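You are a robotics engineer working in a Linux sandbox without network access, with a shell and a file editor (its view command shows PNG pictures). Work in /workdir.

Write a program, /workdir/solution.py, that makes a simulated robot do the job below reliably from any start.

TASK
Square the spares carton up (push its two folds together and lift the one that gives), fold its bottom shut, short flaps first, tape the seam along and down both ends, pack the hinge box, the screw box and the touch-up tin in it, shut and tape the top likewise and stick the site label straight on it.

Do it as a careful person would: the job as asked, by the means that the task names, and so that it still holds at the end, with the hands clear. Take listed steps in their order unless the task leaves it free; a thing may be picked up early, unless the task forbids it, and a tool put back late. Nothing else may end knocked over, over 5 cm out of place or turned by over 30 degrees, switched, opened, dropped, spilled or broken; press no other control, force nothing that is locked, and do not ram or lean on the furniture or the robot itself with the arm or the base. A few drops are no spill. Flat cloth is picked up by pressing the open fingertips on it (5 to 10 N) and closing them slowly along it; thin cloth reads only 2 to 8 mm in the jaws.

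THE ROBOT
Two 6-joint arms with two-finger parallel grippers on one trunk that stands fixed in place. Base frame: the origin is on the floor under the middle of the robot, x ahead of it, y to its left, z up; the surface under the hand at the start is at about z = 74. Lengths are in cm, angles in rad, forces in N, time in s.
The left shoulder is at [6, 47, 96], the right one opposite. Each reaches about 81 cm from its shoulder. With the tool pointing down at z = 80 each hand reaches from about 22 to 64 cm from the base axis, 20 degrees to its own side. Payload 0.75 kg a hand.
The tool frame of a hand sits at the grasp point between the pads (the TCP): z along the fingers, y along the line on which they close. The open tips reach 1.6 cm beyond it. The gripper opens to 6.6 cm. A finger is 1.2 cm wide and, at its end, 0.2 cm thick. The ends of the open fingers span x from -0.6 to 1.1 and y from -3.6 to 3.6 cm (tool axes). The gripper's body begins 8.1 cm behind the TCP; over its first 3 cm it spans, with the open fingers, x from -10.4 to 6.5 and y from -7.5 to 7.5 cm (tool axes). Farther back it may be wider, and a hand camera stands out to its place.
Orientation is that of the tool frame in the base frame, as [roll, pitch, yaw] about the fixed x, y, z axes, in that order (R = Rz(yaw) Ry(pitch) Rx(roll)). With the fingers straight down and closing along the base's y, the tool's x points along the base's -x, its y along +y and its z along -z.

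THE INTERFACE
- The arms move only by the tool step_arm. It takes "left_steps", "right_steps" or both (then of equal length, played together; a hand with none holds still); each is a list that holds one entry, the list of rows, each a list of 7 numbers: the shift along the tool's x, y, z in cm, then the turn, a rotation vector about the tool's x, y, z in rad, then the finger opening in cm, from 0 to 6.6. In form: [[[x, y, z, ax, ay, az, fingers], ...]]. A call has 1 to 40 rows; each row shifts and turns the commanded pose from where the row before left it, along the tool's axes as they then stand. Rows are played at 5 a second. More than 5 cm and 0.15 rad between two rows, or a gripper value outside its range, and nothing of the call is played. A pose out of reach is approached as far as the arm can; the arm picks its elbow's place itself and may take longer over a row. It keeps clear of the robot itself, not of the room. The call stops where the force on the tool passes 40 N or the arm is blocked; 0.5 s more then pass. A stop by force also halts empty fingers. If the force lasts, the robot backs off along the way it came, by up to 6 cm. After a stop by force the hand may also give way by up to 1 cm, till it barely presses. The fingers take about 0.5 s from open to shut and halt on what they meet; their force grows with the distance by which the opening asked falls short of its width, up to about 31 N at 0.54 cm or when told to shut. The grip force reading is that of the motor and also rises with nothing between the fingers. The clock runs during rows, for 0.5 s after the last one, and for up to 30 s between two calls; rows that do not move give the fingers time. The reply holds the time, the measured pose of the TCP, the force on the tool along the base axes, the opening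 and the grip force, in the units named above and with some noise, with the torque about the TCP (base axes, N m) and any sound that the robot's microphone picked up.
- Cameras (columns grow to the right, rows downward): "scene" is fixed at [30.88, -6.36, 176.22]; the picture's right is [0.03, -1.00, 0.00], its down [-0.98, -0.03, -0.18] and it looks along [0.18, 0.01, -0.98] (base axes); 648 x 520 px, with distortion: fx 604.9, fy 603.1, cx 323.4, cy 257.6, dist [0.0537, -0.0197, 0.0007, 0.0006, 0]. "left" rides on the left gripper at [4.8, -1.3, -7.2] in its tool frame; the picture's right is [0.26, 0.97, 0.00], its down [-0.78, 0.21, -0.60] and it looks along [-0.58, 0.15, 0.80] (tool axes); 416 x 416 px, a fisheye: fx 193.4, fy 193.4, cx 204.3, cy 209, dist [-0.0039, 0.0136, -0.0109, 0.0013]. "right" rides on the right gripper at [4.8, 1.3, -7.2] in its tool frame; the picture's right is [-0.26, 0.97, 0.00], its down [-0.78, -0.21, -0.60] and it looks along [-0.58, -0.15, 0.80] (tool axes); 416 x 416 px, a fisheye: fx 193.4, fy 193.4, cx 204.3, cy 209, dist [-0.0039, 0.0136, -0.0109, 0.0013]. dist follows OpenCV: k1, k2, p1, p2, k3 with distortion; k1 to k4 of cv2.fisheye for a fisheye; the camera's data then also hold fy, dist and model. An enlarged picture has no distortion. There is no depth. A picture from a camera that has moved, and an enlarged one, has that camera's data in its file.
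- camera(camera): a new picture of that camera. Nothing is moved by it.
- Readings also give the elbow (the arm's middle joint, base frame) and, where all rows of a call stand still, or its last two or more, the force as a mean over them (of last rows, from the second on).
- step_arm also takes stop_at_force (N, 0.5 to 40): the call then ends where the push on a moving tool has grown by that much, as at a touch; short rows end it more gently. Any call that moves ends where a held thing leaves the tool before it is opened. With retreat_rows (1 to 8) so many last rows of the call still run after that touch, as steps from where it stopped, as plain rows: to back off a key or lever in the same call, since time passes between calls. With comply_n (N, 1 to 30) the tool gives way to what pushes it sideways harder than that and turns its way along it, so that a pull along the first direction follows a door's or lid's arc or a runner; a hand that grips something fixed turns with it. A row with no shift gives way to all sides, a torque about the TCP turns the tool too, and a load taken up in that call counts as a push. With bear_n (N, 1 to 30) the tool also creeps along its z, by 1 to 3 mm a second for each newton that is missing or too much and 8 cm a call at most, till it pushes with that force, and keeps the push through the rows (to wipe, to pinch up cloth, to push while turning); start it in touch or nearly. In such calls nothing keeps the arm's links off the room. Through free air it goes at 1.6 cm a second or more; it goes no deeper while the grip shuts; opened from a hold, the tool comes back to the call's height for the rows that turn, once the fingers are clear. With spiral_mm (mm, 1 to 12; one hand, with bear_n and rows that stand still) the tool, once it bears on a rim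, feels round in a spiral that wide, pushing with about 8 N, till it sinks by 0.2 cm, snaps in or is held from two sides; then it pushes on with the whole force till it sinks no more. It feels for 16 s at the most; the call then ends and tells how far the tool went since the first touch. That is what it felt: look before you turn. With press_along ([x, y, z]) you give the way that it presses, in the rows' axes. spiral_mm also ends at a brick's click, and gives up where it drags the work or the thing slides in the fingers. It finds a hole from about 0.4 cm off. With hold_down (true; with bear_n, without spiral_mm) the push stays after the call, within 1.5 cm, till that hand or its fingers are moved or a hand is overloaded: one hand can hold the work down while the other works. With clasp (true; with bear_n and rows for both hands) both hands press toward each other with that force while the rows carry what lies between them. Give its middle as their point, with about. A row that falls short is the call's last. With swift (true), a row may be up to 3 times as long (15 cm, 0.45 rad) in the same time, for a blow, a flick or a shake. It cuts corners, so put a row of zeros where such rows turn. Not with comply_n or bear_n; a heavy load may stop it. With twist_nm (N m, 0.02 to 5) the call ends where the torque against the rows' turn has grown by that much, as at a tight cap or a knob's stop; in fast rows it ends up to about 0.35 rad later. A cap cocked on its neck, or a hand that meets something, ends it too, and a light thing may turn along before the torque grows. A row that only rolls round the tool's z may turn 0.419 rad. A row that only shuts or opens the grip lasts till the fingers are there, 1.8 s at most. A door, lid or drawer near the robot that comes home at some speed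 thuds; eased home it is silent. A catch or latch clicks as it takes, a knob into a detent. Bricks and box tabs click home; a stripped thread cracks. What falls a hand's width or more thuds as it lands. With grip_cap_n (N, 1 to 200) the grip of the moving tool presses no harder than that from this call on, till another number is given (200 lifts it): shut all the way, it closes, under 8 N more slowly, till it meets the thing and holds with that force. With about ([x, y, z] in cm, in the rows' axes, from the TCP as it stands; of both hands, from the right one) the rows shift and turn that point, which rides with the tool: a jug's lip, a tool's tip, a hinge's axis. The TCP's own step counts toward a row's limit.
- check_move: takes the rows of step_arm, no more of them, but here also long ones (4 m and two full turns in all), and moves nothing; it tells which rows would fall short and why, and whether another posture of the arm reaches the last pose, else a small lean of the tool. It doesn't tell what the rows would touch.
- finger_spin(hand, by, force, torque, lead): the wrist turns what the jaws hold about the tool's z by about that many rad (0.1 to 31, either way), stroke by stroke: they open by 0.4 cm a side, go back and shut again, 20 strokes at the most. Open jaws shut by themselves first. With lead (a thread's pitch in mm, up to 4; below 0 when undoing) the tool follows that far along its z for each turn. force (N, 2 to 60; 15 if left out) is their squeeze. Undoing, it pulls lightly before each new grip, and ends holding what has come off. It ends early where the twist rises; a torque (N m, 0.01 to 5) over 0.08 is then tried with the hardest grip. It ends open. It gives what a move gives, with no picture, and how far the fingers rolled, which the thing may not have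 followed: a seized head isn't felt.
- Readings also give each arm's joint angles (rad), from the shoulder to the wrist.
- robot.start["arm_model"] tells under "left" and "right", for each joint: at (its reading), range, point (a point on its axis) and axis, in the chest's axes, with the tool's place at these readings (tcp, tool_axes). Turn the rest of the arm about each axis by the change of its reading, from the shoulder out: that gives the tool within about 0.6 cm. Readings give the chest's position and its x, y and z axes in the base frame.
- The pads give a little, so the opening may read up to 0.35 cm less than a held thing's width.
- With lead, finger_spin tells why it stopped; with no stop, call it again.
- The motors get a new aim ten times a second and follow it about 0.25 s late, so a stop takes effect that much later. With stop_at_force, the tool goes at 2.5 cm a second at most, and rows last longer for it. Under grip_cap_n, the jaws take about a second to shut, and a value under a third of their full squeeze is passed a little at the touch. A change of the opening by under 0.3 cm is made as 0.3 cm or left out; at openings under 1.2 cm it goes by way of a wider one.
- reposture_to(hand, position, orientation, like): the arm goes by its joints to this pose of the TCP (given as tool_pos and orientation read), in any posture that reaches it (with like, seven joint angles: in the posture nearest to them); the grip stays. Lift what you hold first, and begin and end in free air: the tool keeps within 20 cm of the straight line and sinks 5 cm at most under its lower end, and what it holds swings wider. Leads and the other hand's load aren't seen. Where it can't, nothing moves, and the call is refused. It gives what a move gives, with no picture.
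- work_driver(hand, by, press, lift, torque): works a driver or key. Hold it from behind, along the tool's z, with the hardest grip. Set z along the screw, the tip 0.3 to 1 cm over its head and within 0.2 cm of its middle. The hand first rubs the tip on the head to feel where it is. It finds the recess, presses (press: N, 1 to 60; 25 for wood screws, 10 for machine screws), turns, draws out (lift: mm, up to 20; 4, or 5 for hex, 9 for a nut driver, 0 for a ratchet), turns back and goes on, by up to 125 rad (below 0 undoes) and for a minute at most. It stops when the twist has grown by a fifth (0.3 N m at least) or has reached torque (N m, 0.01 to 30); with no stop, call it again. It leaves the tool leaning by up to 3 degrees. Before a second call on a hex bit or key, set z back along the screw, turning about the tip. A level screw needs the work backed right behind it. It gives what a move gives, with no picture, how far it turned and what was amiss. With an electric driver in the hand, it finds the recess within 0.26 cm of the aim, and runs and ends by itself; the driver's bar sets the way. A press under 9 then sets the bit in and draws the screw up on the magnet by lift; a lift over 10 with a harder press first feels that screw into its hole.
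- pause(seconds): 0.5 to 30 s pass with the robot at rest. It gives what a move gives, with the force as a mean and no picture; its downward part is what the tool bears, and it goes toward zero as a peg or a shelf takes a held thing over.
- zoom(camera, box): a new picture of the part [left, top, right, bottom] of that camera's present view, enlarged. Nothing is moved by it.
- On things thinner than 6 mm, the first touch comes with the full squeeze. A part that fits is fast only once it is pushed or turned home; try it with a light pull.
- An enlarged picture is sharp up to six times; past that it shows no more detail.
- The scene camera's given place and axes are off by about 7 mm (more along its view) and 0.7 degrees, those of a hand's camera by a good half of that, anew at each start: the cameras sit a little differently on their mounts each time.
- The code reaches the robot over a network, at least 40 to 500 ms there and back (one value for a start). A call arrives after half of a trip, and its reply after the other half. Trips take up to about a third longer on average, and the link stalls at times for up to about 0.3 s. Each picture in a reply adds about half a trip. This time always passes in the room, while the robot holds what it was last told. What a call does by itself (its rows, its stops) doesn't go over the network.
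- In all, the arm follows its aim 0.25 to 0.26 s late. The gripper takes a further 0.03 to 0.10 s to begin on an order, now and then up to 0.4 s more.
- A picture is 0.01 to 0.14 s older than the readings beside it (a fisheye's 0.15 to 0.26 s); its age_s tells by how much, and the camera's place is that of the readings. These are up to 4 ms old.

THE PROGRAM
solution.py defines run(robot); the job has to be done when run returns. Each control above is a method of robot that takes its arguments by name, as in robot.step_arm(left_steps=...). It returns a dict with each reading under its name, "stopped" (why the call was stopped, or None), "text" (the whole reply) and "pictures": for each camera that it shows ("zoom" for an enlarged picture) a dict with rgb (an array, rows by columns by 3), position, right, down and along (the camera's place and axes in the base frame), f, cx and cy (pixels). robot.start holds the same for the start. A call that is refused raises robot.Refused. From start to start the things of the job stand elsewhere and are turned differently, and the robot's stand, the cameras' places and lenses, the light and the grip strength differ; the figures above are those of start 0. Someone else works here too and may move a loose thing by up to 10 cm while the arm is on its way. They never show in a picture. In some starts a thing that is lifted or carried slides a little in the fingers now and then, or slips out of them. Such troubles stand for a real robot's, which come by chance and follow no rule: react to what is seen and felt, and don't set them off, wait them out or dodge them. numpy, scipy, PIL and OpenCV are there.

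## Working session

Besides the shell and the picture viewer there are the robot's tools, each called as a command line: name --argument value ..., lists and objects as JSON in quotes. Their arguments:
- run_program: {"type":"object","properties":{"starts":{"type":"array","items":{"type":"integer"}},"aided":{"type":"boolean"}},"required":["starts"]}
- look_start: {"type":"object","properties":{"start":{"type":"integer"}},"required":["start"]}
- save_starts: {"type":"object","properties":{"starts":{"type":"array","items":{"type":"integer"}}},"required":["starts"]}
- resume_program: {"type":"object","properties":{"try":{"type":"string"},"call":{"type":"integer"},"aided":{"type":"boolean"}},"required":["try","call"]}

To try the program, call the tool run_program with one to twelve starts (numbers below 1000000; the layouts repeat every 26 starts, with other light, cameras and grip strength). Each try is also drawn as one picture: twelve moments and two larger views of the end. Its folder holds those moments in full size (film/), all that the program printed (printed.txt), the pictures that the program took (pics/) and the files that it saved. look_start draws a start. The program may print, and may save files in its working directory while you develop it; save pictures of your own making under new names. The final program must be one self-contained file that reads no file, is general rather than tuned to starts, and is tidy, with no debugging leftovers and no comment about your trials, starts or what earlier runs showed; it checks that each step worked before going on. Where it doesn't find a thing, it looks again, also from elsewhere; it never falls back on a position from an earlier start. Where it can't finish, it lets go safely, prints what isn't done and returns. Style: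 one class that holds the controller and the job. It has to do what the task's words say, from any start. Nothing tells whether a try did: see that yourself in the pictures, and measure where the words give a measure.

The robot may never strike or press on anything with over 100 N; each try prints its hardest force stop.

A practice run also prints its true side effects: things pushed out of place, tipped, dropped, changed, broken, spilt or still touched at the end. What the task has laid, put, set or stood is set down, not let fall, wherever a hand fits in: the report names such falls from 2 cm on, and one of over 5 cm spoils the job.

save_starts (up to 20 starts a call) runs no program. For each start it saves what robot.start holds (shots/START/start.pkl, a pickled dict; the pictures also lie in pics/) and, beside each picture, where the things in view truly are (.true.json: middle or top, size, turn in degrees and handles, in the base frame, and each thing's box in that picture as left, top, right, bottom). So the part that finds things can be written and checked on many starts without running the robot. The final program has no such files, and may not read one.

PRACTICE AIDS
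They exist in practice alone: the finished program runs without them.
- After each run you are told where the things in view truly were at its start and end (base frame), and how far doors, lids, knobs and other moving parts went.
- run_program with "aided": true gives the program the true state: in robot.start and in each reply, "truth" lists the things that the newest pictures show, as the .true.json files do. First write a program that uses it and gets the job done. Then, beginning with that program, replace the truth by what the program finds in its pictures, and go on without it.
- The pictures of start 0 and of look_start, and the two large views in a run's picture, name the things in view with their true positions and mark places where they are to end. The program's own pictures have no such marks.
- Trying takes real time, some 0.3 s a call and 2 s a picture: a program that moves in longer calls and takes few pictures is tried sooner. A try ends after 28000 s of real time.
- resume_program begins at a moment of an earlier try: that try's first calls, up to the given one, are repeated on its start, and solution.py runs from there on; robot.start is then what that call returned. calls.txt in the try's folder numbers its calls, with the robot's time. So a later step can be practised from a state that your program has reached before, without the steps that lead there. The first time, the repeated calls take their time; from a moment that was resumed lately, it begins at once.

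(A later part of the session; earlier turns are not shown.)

```bash
cd /workdir/src; cat 60_job.py | head -420
```

```text
    # ------------------------------------------------------------ making room

    def plan(self):
        """Chooses where on this bench each part of the work is done."""
        def shutting(state, spot):
            rim, later = placed(spot, RIM[state]), placed(spot + DRIFT[state], RIM[state])
            return [*tucking(rim), *closing(later), *taping(state, spot + DRIFT[state], gun_grip(), NEAR[state]),
                    dict(rests=footprint(spot), passes=hull(placed(spot), 18, 0)), *(labelling(later, label_grip()) if state == 'upright' else ())]

        def starting(state, spot):
            return creasing(state, np.r_[spot[:3], 90]) + carrying(state, spot, at['shut', state])

        def turning(spot):
            return sliding((at['shut', 'inverted'] + spot) / 2, spot) + flipping(spot, spot) + carrying('upright', spot, spot, SPLAY)[:5]

        def filling(spot):
            return packing('hinge box', spot)[:3] + packing('screw box', spot)[:3]
        at, feeder = self.stations, self.spots['label'][:2]
        at['gun'] = self.spots['gun']
        for name, script, usual in (
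                (('shut', 'inverted'), lambda spot: shutting('inverted', spot), (38, -11, 148)),
                (('shut', 'upright'), lambda spot: shutting('upright', spot), (40.5, -11.5, 146)),
                ('square', lambda v: squaring(v[:3], v[3]), (44.5, np.clip(self.spots['flat'][1], -14, -6), 0, 1)),
                (('crease', 'inverted'), lambda v: standing_up(np.r_[at['square'][:3], 76], v[3:], v[:3])[4:] + starting('inverted', v),
                 (*np.clip(feeder - (16, 18), (36, -5), (39, -2)), 90, *np.clip(feeder - (21, 22), (33, -12), (38, -2)), 1)),
                ('flip', turning, (40, -10, 175)),
                (('crease', 'upright'), lambda spot: carrying('upright', at['flip'], spot) + filling(spot) + starting('upright', spot), (40, -2, 90))):
            at[name] = self.arrange(script, usual)
            self.reserve(script(at[name]))
        self.planned['packing'] = block(placed(at['crease', 'upright']), [27, 20, 40])

    def reserve(self, script):
        """Adds what a script sweeps near the table to the zone that is kept free of the goods."""
        balls = np.vstack([self.zone, *self.trace(script)[2]])
        self.zone = balls[balls[:, 2] - balls[:, 3] < TABLE + 7]

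    def serves(self, spot, station, script, slack):
        """Whether a script that is planned for a station can be played at this spot with no more than this loss of room."""
        here, there = (self.margins(script(place), FIXED) for place in (spot, station))
        return change(spot, station) < 1 or abs(spot[2] - station[2]) < 8 and np.all(here > np.minimum(there, 1.8) - slack)

    def make_room(self, script=()):
        """Sets aside the goods that lie in the way of the work, this script included, or where the carton would keep the hand from them."""
        def in_the_way(name):
            room = min(gap(self.zone, self.obstacles[name]) - 1.5, self.best_hold(name, True, ('plate', 'label', 'packing'))[1] - 0.3)
            return room < -self.parked.count(name) ** 2
        self.reserve(script)
        for _ in range(6):
            crowding = list(filter(in_the_way, GOODS))
            if not crowding:
                return
            name = max(crowding, key=lambda name: min(1, self.best_hold(name, False)[1]))
            self.park(name, self.pick(name, False))
        raise RuntimeError('the goods are still in the way')

    def free_spot(self, name, hold):
        """A free spot, not far off, for the thing in the left hand."""
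        def worth(spot):
            outline = app(placed(spot), ring)
            balls = np.column_stack([outline, np.zeros(len(outline))])
            room = min(outline[:, 0].min() - self.edges[0], self.edges[1] - outline[:, 1].max(), 58 - norm((spot - shoulder('left'))[:2]),
                       gap(self.zone, bulk(name, spot)) - 1.5, gap(balls, self.planned['packing']) - 8,
                       *(gap(balls, self.obstacles[other]) - 2 for other in ('label', 'carton', *GOODS) if other in self.obstacles))
            return min(room, 2.5) - 0.02 * norm((spot - self.spots[name])[:2])
        ring = np.array(list(itertools.product((-0.5, 0, 0.5), (-0.5, 0.5), [0.5]))) * GOODS[name]
        spots = [np.array(spot) for spot in itertools.product(np.arange(self.edges[0] + 4, 62, 2), np.arange(self.edges[1] - 4.5, 12, -2), (0, 90))]
        options = [(spot + [0, 0, turn],) for spot in sorted(spots, key=worth, reverse=True)[:15] for turn in (0, 180)]
        return self.choose(lambda spot: parking(name, spot, hold), options, self.obstacles.keys() - {'table'})[0][0]

    def best_hold(self, name, to_pack, names=None):
        """The hold on one of the goods and the way to lift it that keep clear of all else, and the room that they leave."""
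        spot, length = self.spots[name], GOODS[name][0]
        away = -2.5 * Rz(self.spots['label'][2])[:, 0]
        turns = sorted(range(0, 360, 30) if name == 'tin' else (0, 180), key=lambda turn: abs(wrap(spot[2] + turn + 20)))
        alongs = [0] if name == 'tin' else np.array((0.7, 0.4, 1) if to_pack else (0, 1, -1)) * 0.35 * (length - 5)
        styles = itertools.product((0, 16, -16), (0 * away, away), alongs, [PITCH] if to_pack else [0, 19, 35], turns)
        options = [(goods_hold(name, along, turn, pitch), draw, tilt) for tilt, draw, along, pitch, turn in styles]
        return self.choose(functools.partial(taking, name, spot), options, names or self.obstacles.keys() - {'table', name})

    def pick(self, name, to_pack):
        """Takes one of the goods with the left hand; gives the hand's pose in the thing's frame."""
        def script():
            if not chosen or change(chosen['spot'], self.spots[name]) >= 1.5:
                chosen.update(spot=self.spots[name], style=self.best_hold(name, to_pack)[0])
            return taking(name, self.spots[name], *chosen['style'])
        chosen = {}
        steps = self.approach(name, script, 'left')
        self.play(steps, 1, 4)
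        self.check_width(name)
        hold = chosen['style'][0] @ inv(self.aim('left')) @ self.tool('left')
        del self.obstacles[name]
        self.in_hand, self.load['left'] = (name, hold), goods_load(name, hold)
        self.play(steps[4:])
        return hold

    def check_width(self, name):
        if abs(self.width('left') - GOODS[name][1] - 0.05) > 0.6:
            raise RuntimeError(f'the {name} is not in the jaws')

    def put(self, name, script):
        try:
            self.play(script, 0, 3)
            self.check_width(name)
            if (self.tool('left') - self.aim('left'))[2, 3] > 1.3:
                raise RuntimeError(f'the {name} did not come down to its place')
        except RuntimeError:
            if self.tool('left')[2, 3] < script[0]['left'][2, 3] - 2:
                self.move(left=script[0]['left'], speed=8)
            raise
        self.leave(*self.in_hand)
        self.play(script, 3)

    def leave(self, name, hold):
        """Notes that the thing which the left hand carried now lies under that hand."""
        T, self.in_hand = self.tool('left') @ inv(hold), None
        self.note(name, np.r_[T[:2, 3], math.degrees(math.atan2(T[1, 0], T[0, 0]))])

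    def park(self, name, hold):
        self.put(name, parking(name, self.free_spot(name, hold), hold))
        self.parked.append(name)
        self.find(name, [self.look('left')], 5)

    # ------------------------------------------------------------ making up the carton

    def bring_flat(self):
        """Brings the flat carton to where both hands can square it."""
        def direct(spot):
            return self.best(functools.partial(dragging, spot, station), DRAGS, FIXED)

        def by_way_of(step):
            via = self.spots['flat'] + step
            return dragging(self.spots['flat'], via, {'right': (0, -9, 1.3)}) + direct(via)

        def script():
            spot, steps = self.spots['flat'], direct(self.spots['flat'])
            if self.margins(steps, ('label', 'gun')).min() > -1.5 or change(spot, station) < 4:
                return steps
            return self.best(by_way_of, [(6 * Rz(heading)[0],) for heading in range(0, 360, 45)], FIXED)[:4]
        station, aside = self.stations['square'][:3], self.stations['square'][3]
        for slack in np.linspace(0.7, 1.6, 7):
            if self.serves(self.locate('flat'), station, lambda spot: squaring(spot, aside), slack):
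                return
            self.make_room(script())
            self.play(self.approach('flat', script))
            self.note('flat', station)
            self.withdraw()
        raise RuntimeError('the flat carton does not follow the hands')

    def lever(self):
        """Pushes the folds together and lifts the right one. Pushed too low, it does not give; too high, the pad slips over it."""
        def span():
            return norm(app(self.tool('left'), [0.6, 0, 1.6]) - app(self.tool('right'), BLADE))
        height = 1.0
        for _ in range(8):
            self.bring_flat()
            self.make_room(squaring(self.spots['flat'], self.stations['square'][3]))
            self.play(self.approach('flat', lambda: squeezing(self.spots['flat'], height)))
            spot, shut = self.spots['flat'], span()
            if shut > 39.5:
                self.play(levering(spot))
                if 37.8 < span() < shut - 0.9:
                    return np.r_[spot, 35]
                self.play(lowering(spot), 0, 1)
            height += 0.11 if span() > 39.5 else -0.14
            self.play(lowering(spot), 1)
            self.withdraw()
        raise RuntimeError('the flat carton does not give')

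    def square_up(self):
        def script():
            steps = propping(self.spots['lying'])
            if self.margins(steps, FIXED).min() < -0.8:
                raise RuntimeError('there is no room for the hands by the half open carton')
            return steps
        if self.state == 'lying' and self.spots['lying'][3] < 12:
            self.note('flat', self.spots['lying'][:3])
        if self.state == 'flat':
            spot = self.lever()
        elif self.spots['lying'][3] > 55:
            return
        else:
            self.play(self.approach('lying', script))
            spot = self.spots['lying']
        aside = self.choose(squaring, [(spot[:3], aside) for aside in range(13)], FIXED)[0][1]
        if self.transform(raising(spot, aside), 'lying', np.r_[beside(spot, aside)[:3], 75])[3] < 55:
            raise RuntimeError('the carton did not stay open')

    def transform(self, script, state, spot):
        """Plays a script that is to leave the carton in another state at this spot, and finds it there."""
        self.spots[state], self.possible = spot, (self.state, state)
        self.play(script)
        self.note(state, spot)
        self.withdraw()
        if self.identify() != state:
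            raise RuntimeError(f'the carton is still {self.state}')
        return self.spots[state]

    def review(self, state, spot):
        """Takes the hands away and finds the carton, which should now be in this state at this spot."""
        self.note(state, spot)
        self.withdraw()
        return self.locate(state)

    def inspect(self, along, across):
        """Finds the shut carton with the right hand's camera aimed at this point of its lid."""
        self.travel('right', self.above('right', app(placed(self.spots[self.state], RIM[self.state]), [along, across, 0])), 6.6)
        return self.locate(self.state)

    def stand_up(self):
        def script(style):
            return standing_up(self.spots['lying'], style[:3], station, style[3])
        home, station = self.stations['square'][:3], self.stations['crease', 'inverted']
        if self.state == 'lying':
            for slack in (0.5, 0.8, 1.1):
                if abs(self.spots['lying'][1] - home[1]) < 1.5 or self.serves(self.spots['lying'], home, gripping, slack):
                    break
                self.play(self.approach('lying', lambda: shoving(self.spots['lying'], home)))
                self.review('lying', np.r_[home, self.spots['lying'][3]])
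            style = self.arrange(script, (*station[3:], PINCH))
            self.transform(self.approach('lying', lambda: script(style)), 'inverted', np.r_[station[:3], 90, 0, 0, 0, 0])

    def carry(self, purpose, splay=0):
        """Brings the open carton to its station for this purpose."""
        def script():
            return self.best(functools.partial(carrying, state, self.spots[state], station, splay), zip((35, 45, 55)))
        state, station = self.state, self.stations[purpose, self.state]
        for tolerance in (1, 1.3, 2):
            if change(self.spots[state], station) < tolerance:
                return
            self.play(self.approach(state, script))
            self.review(state, np.r_[station[:3], self.spots[state][3:]])
        raise RuntimeError('the carton does not stay where it is put')

    def fold_shorts(self):
        state = self.state
        self.carry('crease')
        self.play(self.approach(state, lambda: creasing(state, self.spots[state])))
        spot = self.review(state, np.r_[self.spots[state][:4], [RESTING[state]] * 2, self.spots[state][6:]])
        points = [app(flap(placed(spot, RIM[state]), i, RESTING[state]), [along, 0, 4]) for i in (0, 1) for along in (-3, 0, 3)]
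        self.confirm('lit card', points, 'the short flaps did not stay down')

    def fold_longs(self):
        """Folds the long flaps over the short ones; the left hand goes on holding them."""
        state = self.state
        if self.spots[state][7] < 20:
            self.carry('shut')
            self.play(self.approach(state, lambda: tucking(placed(self.spots[state], RIM[state]))))
            if self.locate(state, np.r_[self.spots[state][:4], 82, 82, 0, 30])[7] < 20:
                raise RuntimeError('the first long flap did not go over the short ones')
        spot = self.spots[state]
        self.note(state, np.r_[spot[:6], 25, 40])
        self.play(self.best(closing, itertools.product([placed(spot, RIM[state])], (38, 42, 46), (45, 37, 30), (15, 0, 25))))
        self.note(state, np.r_[spot[:3], [90] * 5])
        self.find_seam()

    def find_seam(self):
        state = self.state
        rim = placed(self.inspect(-6, 2), RIM[state])
        for side in (-1, 1):
            self.confirm('lit card', app(rim, [(x, side * y, 0) for x in (-2, 0) for y in (1, 2)]), 'the long flaps are not shut')
        plain, across, turn = max(self.seam(view, rim) for view in self.latest if view['camera'] != 'left')
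        if plain > 2:
            self.note(state, self.spots[state] + np.r_[across * rim[:2, 1], turn, [0] * 5])

    def turn_over(self):
        def script(spot):
            return flipping(spot, station)

        def across(spot):
            return self.best(sliding, itertools.product([spot], [station], (0, -12, 12), (32, 42, 22)))

        def along(spot):
            return drawing('inverted', spot, station)
        station = self.stations['flip']
        if self.state == 'inverted':
            for slack, shifting in ((0.8, across), (0.9, along), (1, across), (1.2, along)):
                if self.serves(self.spots['inverted'], station, script, slack):
                    break
                self.play(self.approach('inverted', lambda: shifting(self.spots['inverted'])))
                self.review('inverted', np.r_[station, [90] * 5])
            self.make_room(script(self.spots['inverted']))
            self.transform(self.approach('inverted', lambda: script(self.spots['inverted'])), 'upright', np.r_[station, 90, 0, 0, 0, 0])
        self.carry('crease', SPLAY)

    def pack(self, name):
        if np.any(np.abs(app(inv(placed(self.spots['upright'])), placed(self.spots[name])[:3, 3])) > (11, 7.5, 1)):
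            self.carry('crease')
            hold = self.pick(name, True)
            self.put(name, self.approach('upright', lambda: packing(name, self.spots['upright'], hold[2, 3])))
        del self.obstacles[name]

    # ------------------------------------------------------------ tape and label

    def take_gun(self):
        self.set_gun_right()
        steps = self.approach('gun', lambda: self.best(fetching, itertools.product([self.spots['gun']], TWISTS, ROLLS), NEAR_GUN), 'right')
        if change(self.spots['gun'], self.stations['gun']) > 5:  # someone has given it a new place
            self.stations['gun'] = self.spots['gun']
        self.play(steps, 1, 5)
        if not 1.6 < self.width('right') < 2.6:
            raise RuntimeError('the gun is not in the jaws')
        del self.obstacles['gun']
        self.grip_on_gun = gun_grip()
        self.play(steps, 5)

    def check_grip(self):
        """Sees how the gun now sits in the right hand."""
        views = [self.look('right'), self.look('scene')]
        T = gun_grip(self.prised()) @ inv(self.tool('right'))
        views[0]['arms'], views[1]['arms'] = np.zeros((0, 4)), carried(T, views[1]['arms'][:-len(GUN_BALLS) - 8])
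        for view in views:
            view.update(mount=T @ self.eye(view), camera='known')
        spots, shares = max((self.fit(views, {'slip': (0, 0, swing)}, (1.2, 0.7, 0.4, 0.2, 0.15)) for swing in (-12, -3, 6, 16, 28, 40)),
                            key=lambda result: result[1]['slip'] - 0.006 * abs(result[0]['slip'][2]))
        if shares['slip'] < 0.3 or not 1.6 < self.width('right') < 2.9:
            raise RuntimeError('the gun has slipped')
        self.grip_on_gun = inv(slipped(spots['slip'])) @ gun_grip()
        self.load['right'] = gun_load(self.grip_on_gun)

    def lay_gun_down(self):
        options = [(self.stations['gun'] + [0, 0, turn], self.grip_on_gun, roll) for turn in TWISTS for roll in (*ROLLS, 0)]
        option = self.choose(returning, options, NEAR_GUN)[0]
        self.play(returning(*option))
        self.note('gun', option[0])

    def set_gun_right(self):
        """Slides the gun back to its place if it has come to lie elsewhere; where the wrist cannot turn so far, in stages."""
        def style():
            start = self.spots['gun']
            way = np.r_[(home - start)[:2], wrap(home[2] - start[2])]
            ends = [start + way * share for share in (1, (1, 1, 0.5), (1, 1, 0), 0.5)]
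            return self.choose(shunting, ((start, end, turn, *lean) for lean in LEANS for end in ends for turn in (0, 180)), NEAR_GUN)[0]
        home = self.stations['gun']
        for _ in range(6):
            if change(self.spots['gun'], home) < 4:
                return
            self.approach('gun', lambda: shunting(*style()), 'right')
            option = style()
            self.play(shunting(*option))
            self.note('gun', option[1])
            self.withdraw('right')
            self.locate('gun')
        raise RuntimeError('the gun does not stay in its place')

    def tape_script(self):
        """The script for taping, in the style that suits this bench and the way in which the gun now sits in the hand."""
        self.check_grip()
        if self.grip_on_gun[2, 2] > -cos(20):
            raise RuntimeError('the gun has swung too far in the jaws')
        script = functools.partial(taping, self.state, self.spots[self.state], self.grip_on_gun, near=NEAR[self.state])
        for name, values in TAPING.items():
            (value,), _ = self.choose(lambda value: script(**{name: value}), zip(values), ('plate', 'label', 'leaflet'))
            script = functools.partial(script, **{name: value})
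        return script

    def prised(self):
        """How far the gun is turned between the jaws, to judge by their width."""
        return 48 * max(0, self.width('right') - 2.2)

    def lay_tape(self, script, number, aside):
        """Plays a step of the taping, and again harder and to each side till the tape is heard to take; gives how far aside that was."""
        rips, step = self.heard.count('rip'), script(prised=self.prised(), aside=aside)[number]
        self.play([step])
        if 'rolls' not in step or self.heard.count('rip') > rips:
            return aside
        if step['rolls'][2] < 0 and all('rolls' in script()[number + i] for i in (-1, 1)) and self.prised() > 3:  # the roller has run ahead
            return aside
        for gain, more in ((1.25, 0), (1.25, 1.1), (1.25, -1.1), (1.5, 0), (1.5, 1.6), (1.5, -1.6)):
            steps = script(prised=self.prised(), aside=aside + more)
            self.play(retracing(steps[number - 1], steps[number], gain if self.prised() < 5 else 1.1))
            if self.heard.count('rip') > rips:
                return aside + more
        return None

    def tape(self):
        """Tapes the carton. One silent stretch may have been laid along with the one before it, but not two."""
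        self.move(push={'left': -26 * Z})
        self.take_gun()
        self.play(self.tape_script()(), 0, 1)
        script, aside, silent, self.heard = self.tape_script(), 0, True, []
        for number, step in list(enumerate(script()))[1:]:
            taken = self.lay_tape(script, number, aside)
            if taken is None and silent:
                raise RuntimeError('the tape does not take')
            if 'rolls' in step:
                aside, silent = (aside, True) if taken is None else (taken, False)
        if 'snap' not in self.heard:
            raise RuntimeError('the tape was not cut')

    def shut(self):
        self.fold_longs()
        self.attempt(self.tape, self.find_seam, ['right'])

    def lay_gun_aside(self):
        if self.load['right']['weight']:
            self.check_grip()
            self.lay_gun_down()
        self.withdraw()
        self.locate('gun')
        self.set_gun_right()

    def check_tape(self):
        """Looks the tape over, and lays a second strip if the first has left a stretch bare."""
        self.lay_gun_aside()
        if not self.taped():
            self.report('a stretch of the tape is missing')
            self.withdraw()
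            self.play(steadying(placed(self.spots[self.state], RIM[self.state])))
            self.find_seam()
            self.attempt(self.tape, self.find_seam, ['right'])
            self.lay_gun_aside()
            if not self.taped():
                print('A stretch of the tape still seems to be missing.')
        self.withdraw()

    def taped(self):
        """Whether the tape is seen down both ends and along the seam."""
        rim, across = placed(self.spots[self.state], RIM[self.state]), (-1.2, 1.2, -5, 5)
        seam, end = grid(np.arange(-11, 12), across, 0), grid((-1.2, -3, -4.9), across, 12.2)[..., ::-1]
```

```bash
cd /workdir/src; sed -n 195,275p 25_scripts.py; sed -n 420,580p 60_job.py
```

```text
            dict(both(lambda hand, out: hands(hand, down, -5, out, 22), 11.5))]


def gripping(spot):
    """What the hands have to do to stand the carton up from this spot, wherever it is to be turned."""
    steps = standing_up(np.r_[spot[:3], 76], (37, spot[1] / 2, 0), (38, spot[1] / 2, 90))
    return [*steps[:5], {hand: steps[5][hand][:4] for hand in HANDS}]


def squaring(spot, aside):
    """All that is done to the carton where it lies, and a centimetre's play for the left hand, which works at full stretch."""
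    aside = max(0, aside)
    return [dict(left=at_fold(spot, 'left', 12.6, -0.5, 20), free=True), *squeezing(spot, 1), *levering(spot),
            *raising(np.r_[spot, 35], aside), *shoving(beside(spot, aside + 0.01), spot), *gripping(spot)]


def creasing(state, spot):
    """Bends both short flaps in so far that they stay nearly shut; it takes the pads' grip to keep the tube from shearing."""
    def hands(hand, angle):
        side, pitch = SIDE[hand], np.interp(angle, (70, 115), (0, 19))
        R = wall(rim, FLAP_OF[hand], spot[3])[:3, :3] @ Rx(np.interp(angle, (0, 90), (12, 20)))
        return tip_at(app(flap(rim, FLAP_OF[hand], angle, spot[3]), [-0.074 * side * pitch, -0.2, 6.8]),
                      R @ axes(-side * X * sin(pitch) - Z * cos(pitch), side * X), (0, 2 * side, 1.6))

    def bending(angles):
        return {hand: [flap(rim, FLAP_OF[hand], angle)[:3, 1] * np.interp(angle, (first, 20, 135), (0, 3, 8)) for angle in angles] for hand in HANDS}
    rim, first = placed(spot, RIM[state]), min(5, *np.r_[spot, 0, 0][4:6]) - 13
    down, up = np.linspace(first, DEEPEST[state], 11), np.linspace(DEEPEST[state] - 15, 50, 5)
    return [dict(left=back(hands('left', first), 6), jaws={'left': 4}, free=True), dict(right=back(hands('right', first), 6), jaws={'right': 4}, free=True),
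            dict(both(hands, *down), push=bending(down), speed=10),
            dict(both(hands, *up), push=bending([70, 20, first]), speed=10),
            dict(both(lambda hand, away: back(hands(hand, 50), away), 7))]


def carrying(state, start, end, splay=0, lean=35):
    """Moves the carton by its upright long flaps, which are first bent outward by the splay. Leaning more, the left hand reaches farther."""
    def hands(hand, spot, up=0.0, away=0, angle=0):
        return back(pinching(flap(placed(spot, RIM[state] + up), 2 + (hand == 'left'), angle), 4, 6.5, lean if hand == 'left' else 10), away)
    way, bottom = np.linspace(start[:3], end[:3], 5), TABLE - RIM[state]
    return [dict(left=hands('left', start, 0, 6), jaws={'left': 4}, free=True), dict(right=hands('right', start, 0, 6), jaws={'right': 4}, free=True),
            dict(both(hands, start), speed=8),
            dict(jaws=opened(0), wait=3, grip_cap_n=200, holding=HANDS),
            dict(both(lambda hand, angle: hands(hand, start, angle=angle), -splay, 0), speed=8),
            dict(both(lambda hand, spot: hands(hand, spot, 1.2), *way), speed=10,
                 passes=np.vstack([hull(placed(spot, RIM[state]), 8.6, bottom) for spot in way[1:]])),
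            dict(both(lambda hand, spot: hands(hand, spot, 0.1), end), speed=4, rests=footprint(end)),
            dict(jaws=opened(3.5), wait=3),
            dict(both(lambda hand, away: hands(hand, end, 0, away), 6))]


def tucking(rim):
    """The right hand holds both short flaps down, one with a fingertip and one with the other finger's back, while the left folds a long flap over them."""
    def pinch(angle):
        return pinching(flap(rim, 3, angle), 9.5, 6.3, 65)

    def pressing(angle, up=0, across=-2, lean=12):
        point = app(flap(pose(), 0, angle), [across, -0.2, 7]) + up * Z
        return rim @ tip_at(point, Ry(-np.interp(angle, (90, 98), (10, 26))) @ axes(-Z * cos(lean) - Y * sin(lean), Y), (0, 3.3, 1.6))
    return [dict(left=back(pinch(0), 6), jaws={'left': 4}, free=True), dict(right=pressing(60, 8, 0), jaws={'right': 6.6}, free=True),
            dict(left=pinch(0), speed=8),
            dict(jaws={'left': 0}, wait=3, grip_cap_n=200, holding=['left']),
            dict(right=[pressing(angle) for angle in (55, 72, 90, 98)], push={'right': np.outer((0, 0, 2, 5), -Z)}, speed=6),
            dict(left=[pinch(angle) for angle in (11, 22, 33)], push={'left': -5 * Z}, speed=5, holding=['left']),
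            dict(right=[pressing(90), pressing(80)], push={'left': -2.5 * Z, 'right': 0 * Z}, speed=8),
            dict(right=[pressing(80, 1, 0.5, 4), pressing(80, 11, 1.5)], speed=10),
            dict(right=nudging(rim, 2, -25, 1, out=8.4), jaws={'right': 0}, free=True),
            dict(left=[pinch(angle) for angle in (46, 59, 71)], push={'left': -2.5 * Z}, speed=6),
            dict(left=[pinch(angle) for angle in (55, 40)], push=unloaded('left'), speed=6),
            dict(jaws={'left': 3}, wait=3),
            dict(left=back(pinch(40), 6))]


def closing(rim, left_lean=38, lean=45, swing=15):
    """Folds both long flaps down and leaves the left hand's spread fingers holding them; lean and swing are the right hand's."""
    def left(*angles):
        return [nudging(rim, 3, angle, 0, left_lean, 35, 5.9) for angle in angles]

    def right(*angles):
        return [nudging(rim, 2, angle, 1, lean, swing) for angle in angles]

    def backing(away):
        seam, end = grid(np.arange(-11, 12), across, 0), grid((-1.2, -3, -4.9), across, 12.2)[..., ::-1]
        sights = {hand: self.choose(peering, itertools.product([hand], [rim], (15, 30, 45, 55)), self.obstacles) for hand in HANDS}
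        hands = [hand for hand in HANDS if sights[hand][1] > -2]
        for hand in hands:
            self.play(peering(*sights[hand][0]))
        self.locate(self.state)
        if any(self.band(view, end * (SIDE[view['camera']], 1, 1)) < 1 for view in self.latest if view['camera'] in hands):
            return False
        if self.band(self.latest[-1], seam) < 0.3:
            self.inspect(0, 0)
        return any(self.band(view, seam) >= 0.3 for view in self.latest)

    def band(self, view, points):
        """In what share of these rows of points on the carton a view shows the first two browner than the last two."""
        maps, weights = self.overhead([view], app(placed(self.spots[self.state], RIM[self.state]), points), ['rosy'])
        return np.mean((maps['rosy'] @ (0.5, 0.5, -0.5, -0.5) > 0.022) & (weights[0].min(axis=1) > 0.4))

    def clear_feeder(self):
        """Chooses how to take the label, and draws the carton aside if it is in the way of that."""
        def sequel(turn, step):
            return drawing('upright', start, start + step) * bool(step.any()) + labelling(placed(start + step, RIM['upright']), label_grip(turn))

        def roomy(turn, step):
            return gap(swept[turn], bulk('upright', start + step)) > min(3, 1 + norm(step))
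        peels = {turn: peeling(self.spots['label'], label_grip(turn)) for turn in (-15, -30, -45)}
        rooms = {turn: min(0.8, self.margins(script, ['plate']).min()) for turn, script in peels.items()}
        swept = {turn: np.vstack(self.trace(peels[turn])[2]) for turn in peels if rooms[turn] == max(rooms.values())}
        steps = np.pad(list(itertools.product(range(-8, 9, 2), range(-26, 1, 2))), ((0, 0), (0, 6)))
        options = sorted(itertools.product(swept, steps), key=lambda option: norm(option[1]) - 0.6 * option[0])
        for _ in range(4):
            start = self.spots['upright']
            (turn, step), _ = self.choose(sequel, (option for option in options if roomy(*option)), FIXED)
            if not step.any():
                return label_grip(turn)
            self.play(self.approach('upright', lambda: drawing('upright', self.spots['upright'], start + step)))
            self.review('upright', start + step)
        raise RuntimeError('the carton is still in front of the feeder')

    def peel_label(self):
        self.load['left'] = NO_LOAD
        self.grip_on_label = self.clear_feeder()
        steps = self.approach('label', lambda: peeling(self.spots['label'], self.grip_on_label))
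        self.play(steps, 0, 4)
        if self.width('left') > 0.35:
            raise RuntimeError('the jaws have caught the feeder')
        self.play(steps, 4)

    def lay_label(self):
        """Hangs the label over the lid, sets it straight and lays it down."""
        def script():
            return labelling(placed(self.spots['upright'], RIM['upright']), self.grip_on_label)
        self.inspect(-4, -5)
        self.play(self.approach('upright', script), 0, 2)
        for _ in range(4):
            error = self.label_error('hanging label', LABEL_START, self.looks('upright'))
            if norm(error[:2]) < 0.5 and abs(error[2]) < 1.5:
                break
            self.grip_on_label = inv(placed(0.65 * error, 0)) @ self.grip_on_label
            self.play(script(), 0, 2)
        self.play(script(), 2)

    def stick_label(self):
        if self.grip_on_label is None or self.seek('label', self.spots['label'], [self.look('scene')])[0] > 0.55:
            self.peel_label()
        if self.load['left'] is LABEL_LOAD:
            self.lay_label()
        self.withdraw('left')
        self.play(smoothing(placed(self.spots['upright'], RIM['upright'])))
        self.inspect(-4, -3)
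        if change(self.label_error('stuck label', LABEL_START + 1.6 * X, self.latest), (0, 0, 0)) > 2:
            print('The label is on the carton, but not straight.')
        self.withdraw()

    def label_error(self, name, place, views):
        """How far the label's near edge is off this place on the lid, and how far it is turned against the seam."""
        carton = self.spots['upright']
        frame = placed(carton) @ pose(place)
        guesses = [{name: np.r_[frame[:2, 3], carton[2] + turn, LABEL_DROOP]} for turn in (180, 165, 195, 150, 210)]
        spots, shares = max((self.fit(views, guess, (2, 1.2, 0.7, 0.4, 0.3)) for guess in guesses), key=lambda result: result[1][name])
        if shares[name] < 0.3:
            raise RuntimeError('the label is not over the carton')
        return np.r_[app(inv(frame), [*spots[name][:2], 0])[:2], wrap(spots[name][2] - carton[2] - 180)]

    # ------------------------------------------------------------ the whole job

    def let_go(self, hands):
        """Frees the hands from the work; what they carry is put down first."""
        with contextlib.suppress(RuntimeError):
            self.relax(*hands)
        loaded = [hand for hand in hands if self.load[hand]['weight'] and self.width(hand) > 1.2]
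        empty = [hand for hand in hands if hand not in loaded and self.load[hand] is not LABEL_LOAD]
        self.load.update(dict.fromkeys(empty, NO_LOAD))
        dropped = self.in_hand if 'left' in empty else None
        if dropped:
            self.leave(*dropped)
        self.move(jaws={hand: np.clip(self.width(hand) + 1, 3, 6.6) if hand in empty else self.jaw[hand] for hand in hands}, wait=2)
        for hand in hands:
            with contextlib.suppress(RuntimeError):
                self.move(**{hand: shifted(back(self.aim(hand), 3), 3 * Z)}, speed=8)
            if hand == 'left' and hand in loaded:
                self.park(*self.in_hand)
            elif hand in loaded:
                with contextlib.suppress(RuntimeError):
                    self.check_grip()
                self.lay_gun_down()
            self.withdraw(hand)
        if dropped:
            self.find(dropped[0], [self.look('scene')])
        if self.stations and 'gun' not in self.obstacles:
            self.locate('gun', reach=24)

    def give_up(self, hand):
        """Frees a hand for good; what it cannot put in its place, it lowers till it touches and leaves there."""
        with contextlib.suppress(RuntimeError):
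            self.let_go([hand])
        if self.load[hand]['weight']:
            with contextlib.suppress(RuntimeError):
                self.move(**{hand: shifted(self.aim(hand), (TABLE + 2.4 - self.aim(hand)[2, 3]) * Z)}, stop_at_force=18)
            self.load[hand] = NO_LOAD
            self.let_go([hand])

    def attempt(self, step, check, hands=HANDS, tries=5):
        """Does a step; after a mishap it frees these hands, checks how things stand and starts the step anew."""
        for number in range(tries):
            try:
                if number:
                    self.let_go(hands)
                if number and self.stations:
                    check()
                return step()
            except RuntimeError as mishap:
                if number == tries - 1:
                    raise
                self.report(mishap)

    def report(self, mishap):
        print(f'Trying again, as {mishap}.')

    def work(self):
        steps = [('look the bench over', self.survey), ('plan the work', self.plan), ('make room', self.make_room),
                 ('square the carton up', self.square_up), ('stand it bottom up', self.stand_up),
                 ('fold the short bottom flaps', self.fold_shorts), ('shut and tape the bottom', self.shut),
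                 ('check the bottom tape', self.check_tape), ('turn the carton over', self.turn_over),
                 *((f'pack the {name}', functools.partial(self.pack, name)) for name in GOODS),
                 ('fold the short top flaps', self.fold_shorts), ('shut and tape the top', self.shut), ('check the top tape', self.check_tape),
                 ('stick the label on', self.stick_label)]
        for number, (_, step) in enumerate(steps):
            try:
                self.attempt(step, self.identify)
            except Exception as mishap:
                print(f'Stopping, as {mishap}. Not done: {", ".join(what for what, _ in steps[number:])}.')
                for hand in HANDS:
                    with contextlib.suppress(RuntimeError):
                        self.give_up(hand)
                return
        print('The carton is packed, taped and labelled.')
```

```bash
cd /workdir/src; cat 45_planning.py 55_finding.py 20_shapes.py
```

```text
    # ------------------------------------------------------------ planning

    def trace(self, script):
        """Follows a script on paper: the postures for its free steps, what each pose has to spare (cm) and the balls that it sweeps."""
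        postures, spares, swept = {}, [], []
        for hand in HANDS:
            runs, jaw, load = [], self.jaw[hand], self.load[hand]
            for number, step in enumerate(script):
                jaw, poses = step.get('jaws', {}).get(hand, jaw), step.get(hand, [])
                for T in [poses] if isinstance(poses, np.ndarray) else poses:
                    load = step.get('load', load)
                    if step.get('free') or not runs:
                        runs.append((number, []))
                    runs[-1][1].append((inv(footing(hand, self.errors[hand])) @ T, jaw, load))
            for number, run in runs:
                qs, spare = self.chain(hand, [T for T, _, _ in run], 0)
                if min(spare) < 1:
                    qs, spare = max((qs, spare), self.chain(hand, [T for T, _, _ in run], 1), key=lambda option: np.minimum(option[1], 1).sum())
                postures[number] = qs[0]
                for room, q, (_, jaw, load) in zip(spare, qs, run):
                    swept.append(self.balls(hand, q, jaw, load))
                    spares.append(min(room, strength(hand, q, load['weight']), gap(swept[-1][:HAND_BALLS], STAND['plate']) + 0.9))
        swept += [np.insert(step['passes'], 3, step.get('sway', 0), axis=1) for step in script if 'passes' in step]
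        return postures, spares, swept

    def chain(self, hand, poses, flipped):
        qs, spare = [ik(hand, poses[0], flipped)[0]], []
        for T in poses:
            q, reach = ik_near(hand, T, qs[-1])
            qs.append(q)
            bend = (q[4] - np.array([0, self.errors[hand][4]])) * (-1 if flipped else 1)
            wrist = min(np.interp(bend.min(), (-2, 0.07, 0.14, 0.27, 2), (-40, 0.6, 1.3, 2, 40)), 2.5 * (math.pi - abs(q[3] - qs[-2][3])))
            spare.append(min(reach + 0.3, 25 * self.room(hand, q), wrist))
        return qs[1:], spare

    def margins(self, script, names):
        """All that a script has to spare: in reach, which weighs most, from these obstacles and on the table's top."""
        _, spares, swept = self.trace(script)
        starts, balls = np.cumsum([0] + [len(b) for b in swept[:-1]]), np.vstack(swept)
        clear = np.min([gaps(balls, obstacle) for name, obstacle in (self.obstacles | self.planned).items() if name in names], axis=0)
        support = [step['rests'][:, 0].min() - self.edges[0] + 3.5 for step in script if 'rests' in step]
        return np.r_[np.minimum(spares, 4 * np.array(spares) - 4.4), np.minimum.reduceat(clear, starts), support]

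    def arrange(self, script, usual):
        """The values (x, y, yaw, ...) near the usual ones that leave the script most room."""
        def values(x):
            return np.array(usual) + (x - 10) * np.array([2, 2, 4, 2, 2, 2])[:len(x)]

        def shortfalls(x):
            return np.r_[np.maximum(0, 2 - self.margins(script(values(x)), FIXED)) ** 1.5, 0.1 * (x - 10)]
        results = []
        for first in ((0, 0), (-2, -2), (0, -3), (-1, 2), (0, 4)):
            results.append(least_squares(shortfalls, 10 + np.pad(first, (0, len(usual) - 2)), diff_step=0.003, x_scale=0.1,
                                         xtol=0.003, ftol=0.02, max_nfev=12))
            if results[-1].fun.max() < 2.5:
                break
        return values(min(results, key=lambda result: result.cost).x)

    def choose(self, script, options, names):
        """The first of the options that leaves the script room enough, else the one that leaves most; and that room."""
        best = (math.inf,)
        for option in options:
            margins = self.margins(script(*option), names)
            if margins.min() > 0.8:
                return option, margins.min()
            best = min(best, ((np.maximum(0, 1.5 - margins) ** 6).sum(), option, margins.min()), key=lambda entry: entry[0])
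        return best[1:]

    def best(self, script, options, names=('plate', 'label', 'leaflet')):
        return script(*self.choose(script, options, names)[0])

    def play(self, script, first=0, last=None):
        """Carries out a script, or this part of it."""
        postures, spares, _ = self.trace(script)
        if min(spares, default=1) < 0.6:
            raise RuntimeError('the work is out of reach')
        shifts = dict.fromkeys(HANDS, 0 * Z)
        for number, step in list(enumerate(script))[first:last]:
            hand = 'left' if 'left' in step else 'right'
            self.load[hand] = step.get('load', self.load[hand])
            if step.get('free'):
                jaw = step.get('jaws', self.jaw)[hand]
                if jaw != self.jaw[hand] or np.abs(postures[number] - self.q[hand]) @ SWEEP > 5:
                    self.travel(hand, postures[number], jaw)
            else:
                self.move(**{key: [shifted(T, shifts[key]) for T in np.reshape(value, (-1, 4, 4))] if key in HANDS else value
                             for key, value in step.items() if key not in REMARKS})
            self.settle(*step.get('settle', ()))
            for hand in step.get('feel', ()):
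                shifts[hand] = (self.tool(hand) - self.aim(hand))[2, 3] * Z
                if shifts[hand][2] > 0.4:
                    raise RuntimeError(f'the {hand} hand did not come down to the table')
            if any(not 0.05 < self.width(hand) < 0.9 for hand in step.get('holding', ())):
                raise RuntimeError('a flap is not in the jaws')

    # ------------------------------------------------------------ finding the things

    def note(self, name, spot):
        self.spots[name] = np.array(spot, float)
        self.obstacles['carton' if name in CARTON else name] = bulk(name, spot)
        if name in CARTON:
            self.state = name

    def seek(self, name, spot, views, reach=12, search=False):
        """Looks for a thing at a spot, then within reach (cm) of there; gives how well it fits, and where."""
        def fitted(guess):
            spots, shares = self.fit(views, {name: guess}, (2, 1.2, 0.7, 0.4, 0.3))
            return shares[name], spots[name]
        result = (0, None) if search else fitted(spot)
        if result[0] > 0.8:
            return result
        return max(result, fitted(self.match(views, name, spot, reach, TURNS.get(name, range(-24, 25, 6)))[1]), key=lambda pair: pair[0])

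    def find(self, name, views, reach=12, search=False):
        share, spot = self.seek(name, self.spots[name], views, reach, search)
        found = share > (0.4 if self.errors['scene'].any() else 0.2)
        if found:
            self.note(name, spot)
        return found

    def identify(self):
        """Finds the carton, and with that in which of its possible states it is."""
        views, guesses = self.looks(self.state), [(state, self.spots[state]) for state in self.possible or [self.state]]
        guesses += [(state, np.r_[spot[:3], corner]) for state, spot in guesses if state == 'lying' for corner in (20, 45)]
        share, spot, state = max(((*self.seek(*guess, views), guess[0]) for guess in guesses), key=lambda fit: fit[0])
        if self.possible == tuple(RIM):
            shut = self.shows('lit card', app(placed(spot, RIM['inverted']), [(x, y, 0) for x in range(-9, 10) for y in (-5, 0, 5)])) > 0.85
            state = 'inverted' if shut else 'upright'
            share, spot = self.seek(state, np.r_[spot[:3], self.spots[state][3:]], views)
        if share > 0.5:
            self.note(state, spot)
        else:
            self.locate(state)
        self.possible = ()
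        return state

    def withdraw(self, *hands):
        for hand in hands or HANDS:
            if np.abs(self.q[hand] - self.rest[hand]).max() > 0.1:
                self.travel(hand, self.rest[hand], speed=25)

    def resting(self, hand, camera):
        """A posture to wait in, in which the arm hides little of the bench from a camera at this place."""
        bench = grid(np.arange(26, 60, 2), np.arange(-34, 20, 2), TABLE + 8)
        postures = [REST + [turn, lean, -lean, 0, 0, 0] for lean in (0, -0.3) for turn in (0, -0.4, -0.8, 0.3)]
        return min(postures, key=lambda q: hidden(camera, bench, self.balls(hand, q) + [0, 0, 0, 1.5]).mean() + 0.03 * norm(q - REST))

    def above(self, hand, place):
        """The pose from which a hand's camera looks down on a place, past its fingers."""
        way = (place - shoulder(hand)) * [1, 1, 0]
        wrist = shoulder(hand) + np.clip(norm(way) - 4, 24, 45) * unit(way) + 33 * Z
        return back(pose(wrist, axes(place - wrist, -way)), -HAND)

    def locate(self, name, guess=None, reach=12):
        """Finds a thing from where the hands are or, failing that, with a hand's camera from over it and from either side."""
        if guess is not None:
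            self.note(name, guess)
        if self.find(name, self.looks(name), reach):
            return self.spots[name]
        hand = 'left' if self.spots[name][1] > -5 and not self.push['left'].any() or self.load['right']['weight'] else 'right'
        self.withdraw(hand)
        views = [self.look('scene')]
        for step in (0 * X, 10 * X - 15 * Y, 10 * X + 15 * Y):
            self.travel(hand, self.above(hand, placed(self.spots[name])[:3, 3] + step))
            views.append(self.look(hand))
            if self.find(name, views, 2 * reach):
                return self.spots[name]
        raise RuntimeError(f'the {name} {"carton " * (name in CARTON)}is not to be seen')

    def shows(self, colour, points):
        """The share of this colour at those of the points that the latest views can see; 0.5 if they see none."""
        maps, weights = self.overhead(self.latest, np.array([points]), [colour])
        return np.average(maps[colour], weights=weights.sum(axis=0)) if weights.max() > 1 else 0.5

    def confirm(self, colour, points, complaint):
        if self.shows(colour, points) < 0.35:
            raise RuntimeError(complaint)

    def approach(self, name, script, camera=None):
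        """Plays a script's first, free steps, following the thing if it has been moved meanwhile; gives the script as it then stands.

        If a hand's camera is named, the hand closes in by one more step, and the script is aimed by that camera alone.
        """
        for _ in range(4):
            before, steps = self.spots[name], script()
            hands = [hand for step in steps[:2] for hand in HANDS if step.get('free') and hand in step]
            self.play(steps, 0, len(hands) + bool(camera))
            if self.find(name, [self.look(camera)] if camera else self.looks(name)) and change(self.spots[name], before) < 1.5:
                self.note(name, self.spots[name] if camera else before)
                return script()
            self.withdraw(*hands)
            if change(self.locate(name, before), before) < 1:
                self.play(script(), 0, len(hands))
                return script()
        raise RuntimeError('the work does not keep still')

    def sights(self, hand, target):
        """Postures, as unlike as can be, from which a hand's camera sees the target."""
        found, random = [], np.random.default_rng(0)
        heading, other = math.degrees(math.atan2(*(target - shoulder(hand))[1::-1])), self.balls(OTHER[hand], self.q[OTHER[hand]])
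        for _ in range(600):
            wrist = shoulder(hand) + Rz(heading + random.uniform(-35, 35)) @ [random.uniform(28, 56), 0, random.uniform(4, 30)]
            R = axes(target - wrist, -Rz(heading)[:, 0]) @ Rz(random.uniform(-100, 100)) @ Ry(random.uniform(-5, 30)) @ Rx(random.uniform(-25, 25))
            q, spare = ik(hand, pose(wrist + HAND * R[:, 2], R))
            if spare > 2 and self.room(hand, q) > 0.3 and q[4] > 0.4:
                balls = self.balls(hand, q)
                if min(gap(balls, obstacle) for obstacle in self.obstacles.values()) > 3 and gap_between(balls, other) > 5:
                    found.append(q)
        chosen = [self.q[hand]]
        for _ in range(9):
            chosen.append(max(found, key=lambda q: norm((q - np.array(chosen)) * [2, 2, 2, 1, 1.5, 0.7]).min()))
        for i in range(1, 9):
            chosen[i:] = sorted(chosen[i:], key=lambda q: np.abs(q - chosen[i - 1]).max())
        return chosen[1:]

    def survey(self):
        """Looks at the bench from many sides, to find all things and how far the joints and cameras are off."""
        self.obstacles['unknown'] = block(pose([60, 0, 78]), [200, 200, 12]) + block(pose([80, -15, 90]), [40, 80, 26])
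        self.spots = {name: np.array(middle, float) for name, (middle, _) in SEARCH.items()}
        camera = np.array(self.robot.start['pictures']['scene']['position'])
        self.obstacles['camera'] = block(pose(camera), [8, 8, 8])
        self.rest = {hand: self.resting(hand, camera) for hand in HANDS}
        self.withdraw()
        views = [self.look('scene')]
        if not self.find('flat', views, SEARCH['flat'][1], True):
            self.locate('flat')
        first = self.spots['flat']
        for hand in HANDS:
            for q in self.sights(hand, app(placed(first), [0, -8.5, 1])):
                self.travel(hand, q, speed=25)
                views.append(self.look(hand))
            for x, y in ((42, 22), (50, 32)) if hand == 'left' else ((48, -52),):
                self.travel(hand, pose([x, y, 100], DOWN @ Ry(10)), speed=25)
                views.append(self.look(hand))
            self.withdraw(hand)
        if norm((self.locate('flat') - first) * [1, 1, 0.3]) > 1.2:
            raise RuntimeError('the carton was moved during the survey')
        spots, shares = self.fit(views, {'flat': first}, (5, 4, 3, 2, 1.2, 0.7, 0.4), calibrate=True)
        if shares['flat'] < 0.3:
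            raise RuntimeError('the views do not agree')
        self.note('flat', spots['flat'])
        for name in ('label', 'gun', *GOODS):
            if not self.find(name, views, SEARCH[name][1], True):
                self.locate(name, reach=SEARCH[name][1])
        things = {name: self.spots[name] for name in ('flat', 'label', 'gun', *GOODS)}
        for name, spot in self.fit(views, things, (0.7, 0.4, 0.3), calibrate=True)[0].items():
            self.note(name, spot)
        self.note('leaflet', self.match(views, 'leaflet', self.spots['leaflet'], SEARCH['leaflet'][1], TURNS['leaflet'])[1])
        front = self.table_edge(views, grid(np.arange(39, 19, -0.25), np.arange(-60, 30, 0.5), TABLE), 0.09)[0]
        left = self.table_edge(views, grid(np.arange(front + 2, 72, 0.5), np.arange(24, 50, 0.25), TABLE).swapaxes(0, 1), 0.2)[1]
        self.edges = (front, left)
        del self.obstacles['unknown']
# ---------------------------------------------------------------- the things

GOODS = {'hinge box': (11.5, 5.2, 3.6), 'screw box': (7.2, 4.8, 3.8), 'tin': (5.1, 5.1, 4.0)}
RIM = {'inverted': 92.8, 'upright': 84.4}  # height of the upper long flaps' creases
LABEL_HEIGHT, LABEL_DROOP = 81.5, 32
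HANDLE = np.array([-3.45, -1.75, 2.3])  # where the gun is held


def part(colour, middle, size, rounded=False):
    return colour, pose(middle), np.array(size) / 2, rounded


def moved(T, parts):
    return [(colour, T @ frame, half, rounded) for colour, frame, half, rounded in parts]


def wall(rim, i, corner=90):
    """A wall's frame at the rim: x along it, y inward, z up. In the rim's frame, x along the seam, the walls stand at +x, -x, +y, -y."""
    across = cos(corner) * X + sin(corner) * Y
    middle, along = [(12 * X, across), (-12 * X, -across), (8.5 * across, -X), (-8.5 * across, X)][i]
    inward = np.array([-along[1], along[0], 0])
    return rim @ pose(middle - 0.2 * inward, np.column_stack([along, inward, Z]))


def flap(rim, i, angle, corner=90):
    """The frame of a wall's upper flap, z from the crease to the tip; it is shut at 90."""
    return wall(rim, i, corner) @ pose(-0.4 * Z * (i < 2), Rx(-angle))


def tube(corner, upper=(0, 0, 0, 0), lower=0):
    parts = []
    for i in range(4):
        length, crease = (17, 4.7) if i < 2 else (24, 5.1)
        middle = wall(pose(-5.1 * Z), i, corner)
        parts += moved(middle, [part('card', (0, 0, 0), (length, 0.4, 2 * crease))])
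        for end, angle in ((1, upper[i]), (-1, lower)):
            splayed = i > 1 and angle == 0 and min(upper) > 89
            parts += moved(middle @ pose(end * crease * Z, Rx(-end * angle)),
                           [part('any' if splayed else 'card', (0, 0, 4.3 * end), (length - 0.6, 0.4, 8.6))])
    return parts


def hull(rim, top, bottom, corner=90):
    """Points all over the carton's walls between two heights from the rim."""
    sheet = grid(np.linspace(-1, 1, 13), np.linspace(bottom, top, 13), 0).reshape(-1, 3)[:, [0, 2, 1]]
    return np.vstack([app(wall(rim, i, corner), sheet * [8.7 if i < 2 else 12.2, 1, 1]) for i in range(4)])


def footprint(spot):
    """The part of the standing carton that has to be over the table."""
    return app(placed(spot), [(x, y, 0) for x in (-7.5, 7.5) for y in (-4.5, 4.5)])


def lying(spot):
    """The bottom's rim as the carton lies on a long wall; the spot is that wall's, yaw along the tube, then the corner angle."""
    return placed(spot) @ pose([-5.1, -8.5 * cos(spot[3]), 0.4 + 8.5 * sin(spot[3])], np.column_stack([Y, -Z, -X]))


def slipped(slip):
    """The gun's frame after it has slid along and across its handle and swung between the pads."""
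    return pose(HANDLE + [slip[0], 0, slip[1]], Ry(slip[2])) @ pose(-HANDLE)


def printed(colour, size, band):
    """A box with a coloured band (middle, size) on its white lid."""
    return [part('any', (0, 0, size[2] / 2), size), part('white', (0, 0, size[2]), (*size[:2], 0.02)),
            part(colour, (*band[0], size[2]), (*band[1], 0.04))]


SHAPES = {
    'flat': [part('face', (0, -17, 1.35), (10.1, 24, 0.02)), part('face', (0, -16.85, 1.35), (27.3, 23.7, 0.02))]
    + moved(pose([0, -5, 1.35], Rx(-2)), [part('face', (0, 8.5, 0), (9.4, 17, 0.02)), part('face', (0, 8.3, 0), (26.55, 16.6, 0.02))]),
    'hinge box': printed('blue', GOODS['hinge box'], ((0, 1.89), (11.45, 1.42))),
    'screw box': printed('red', GOODS['screw box'], ((2.59, 0), (2.03, 4.8))),
    'tin': [part('green', (0, 0, 4), (3.53, 3.53, 0.02), True)],
    'gun': [part('red', (3.65, 0.9, 5.5), (7.56, 7.56, 0.02), True), part('orange', (3.65, 0.9, 5.3), (11, 11, 0.02), True),
            part('red', (-8.7, -1.75, 2.8), (12.9, 2.05, 3.2))],
    'leaflet': [part('paper', (1, 0, 0.3), (2, 42, 0.02)), part('any', (7, 0, 0.3), (10, 50, 0.02))],
    'label': [part('pale', (0, 0, 7.5), (11.5, 7.7, 0.02)), part('dark', (2.6, 0, 3.7), (11.8, 12, 7.4))],
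    'hanging label': [part('plain', (5.7, 0, 0), (11.4, 7.6, 0.02))],
    'stuck label': [part('plain', (5.7, 0, RIM['upright'] - TABLE), (11.4, 7.6, 0.02))],
}
BULK = {'gun': [((-8.5, -1.75, 0), (13.6, 2.4, 9.6)), ((11, -3.5, 0), (9, 6, 11.6)),
                *(((3.65, 0.9, 0), (*size, 11.6)) for size in ((11, 5), (8.6, 8.6), (5, 11)))],
        'leaflet': [((13, 0, -9.5), (34, 42, 20))],
        'label': [((2.6, 0, 0), (11.8, 12, 15)), ((0, 0, 0), (11.5, 7.7, 15))], 'tin': [((0, 0, 2), (4.8, 4.8, 4))]}


def shape(name, spot):
    """A thing's parts: colour, frame, half sizes and whether it is a disc."""
    if name == 'lying':
        return moved(lying(spot), tube(spot[3]))
    if name == 'slip':
        return moved(slipped(spot), SHAPES['gun'])
    if name == 'hanging label':
        return moved(placed(spot, RIM['upright'] + 7.8) @ pose(R=Ry(spot[3])), SHAPES[name])
    if name in RIM:
        return moved(placed(spot, RIM[name]), tube(spot[3], spot[4:], 90 * (name == 'upright')))
    return moved(placed(spot), SHAPES[name])


def bulk(name, spot):
    """The room that a thing takes up, as an obstacle."""
    frame = placed(spot)
    if name in BULK:
        lean = pose(R=Ry(-60 * (name == 'leaflet')))
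        return [box for middle, size in BULK[name] for box in block(frame @ lean @ pose(middle), size)]
    signs = np.array(list(itertools.product((-1, 1), repeat=3)))
    corners = np.vstack([app(inv(frame) @ p[1], signs * p[2]) for p in shape(name, spot)])
    low, high = corners.min(axis=0) * [1, 1, 0], corners.max(axis=0)
    return block(frame @ pose((low + high) / 2), high - low)


CARTON = ('flat', 'lying', 'inverted', 'upright')
SEARCH = {'flat': ((44, -13, 0), 22), 'label': ((57, 14, 0), 22), 'leaflet': ((68, -20, 0), 18), 'gun': ((49, -55, 0), 20),
          **dict.fromkeys(GOODS, ((44, 18, 0), 30))}  # the part of the bench in which each thing is first looked for
TURNS = {'flat': range(-48, 49, 4), 'label': range(-60, 61, 6), 'leaflet': range(-20, 21, 2), 'gun': range(-180, 180, 6),
         'hinge box': range(0, 360, 10), 'screw box': range(0, 360, 12), 'tin': [0]}
```

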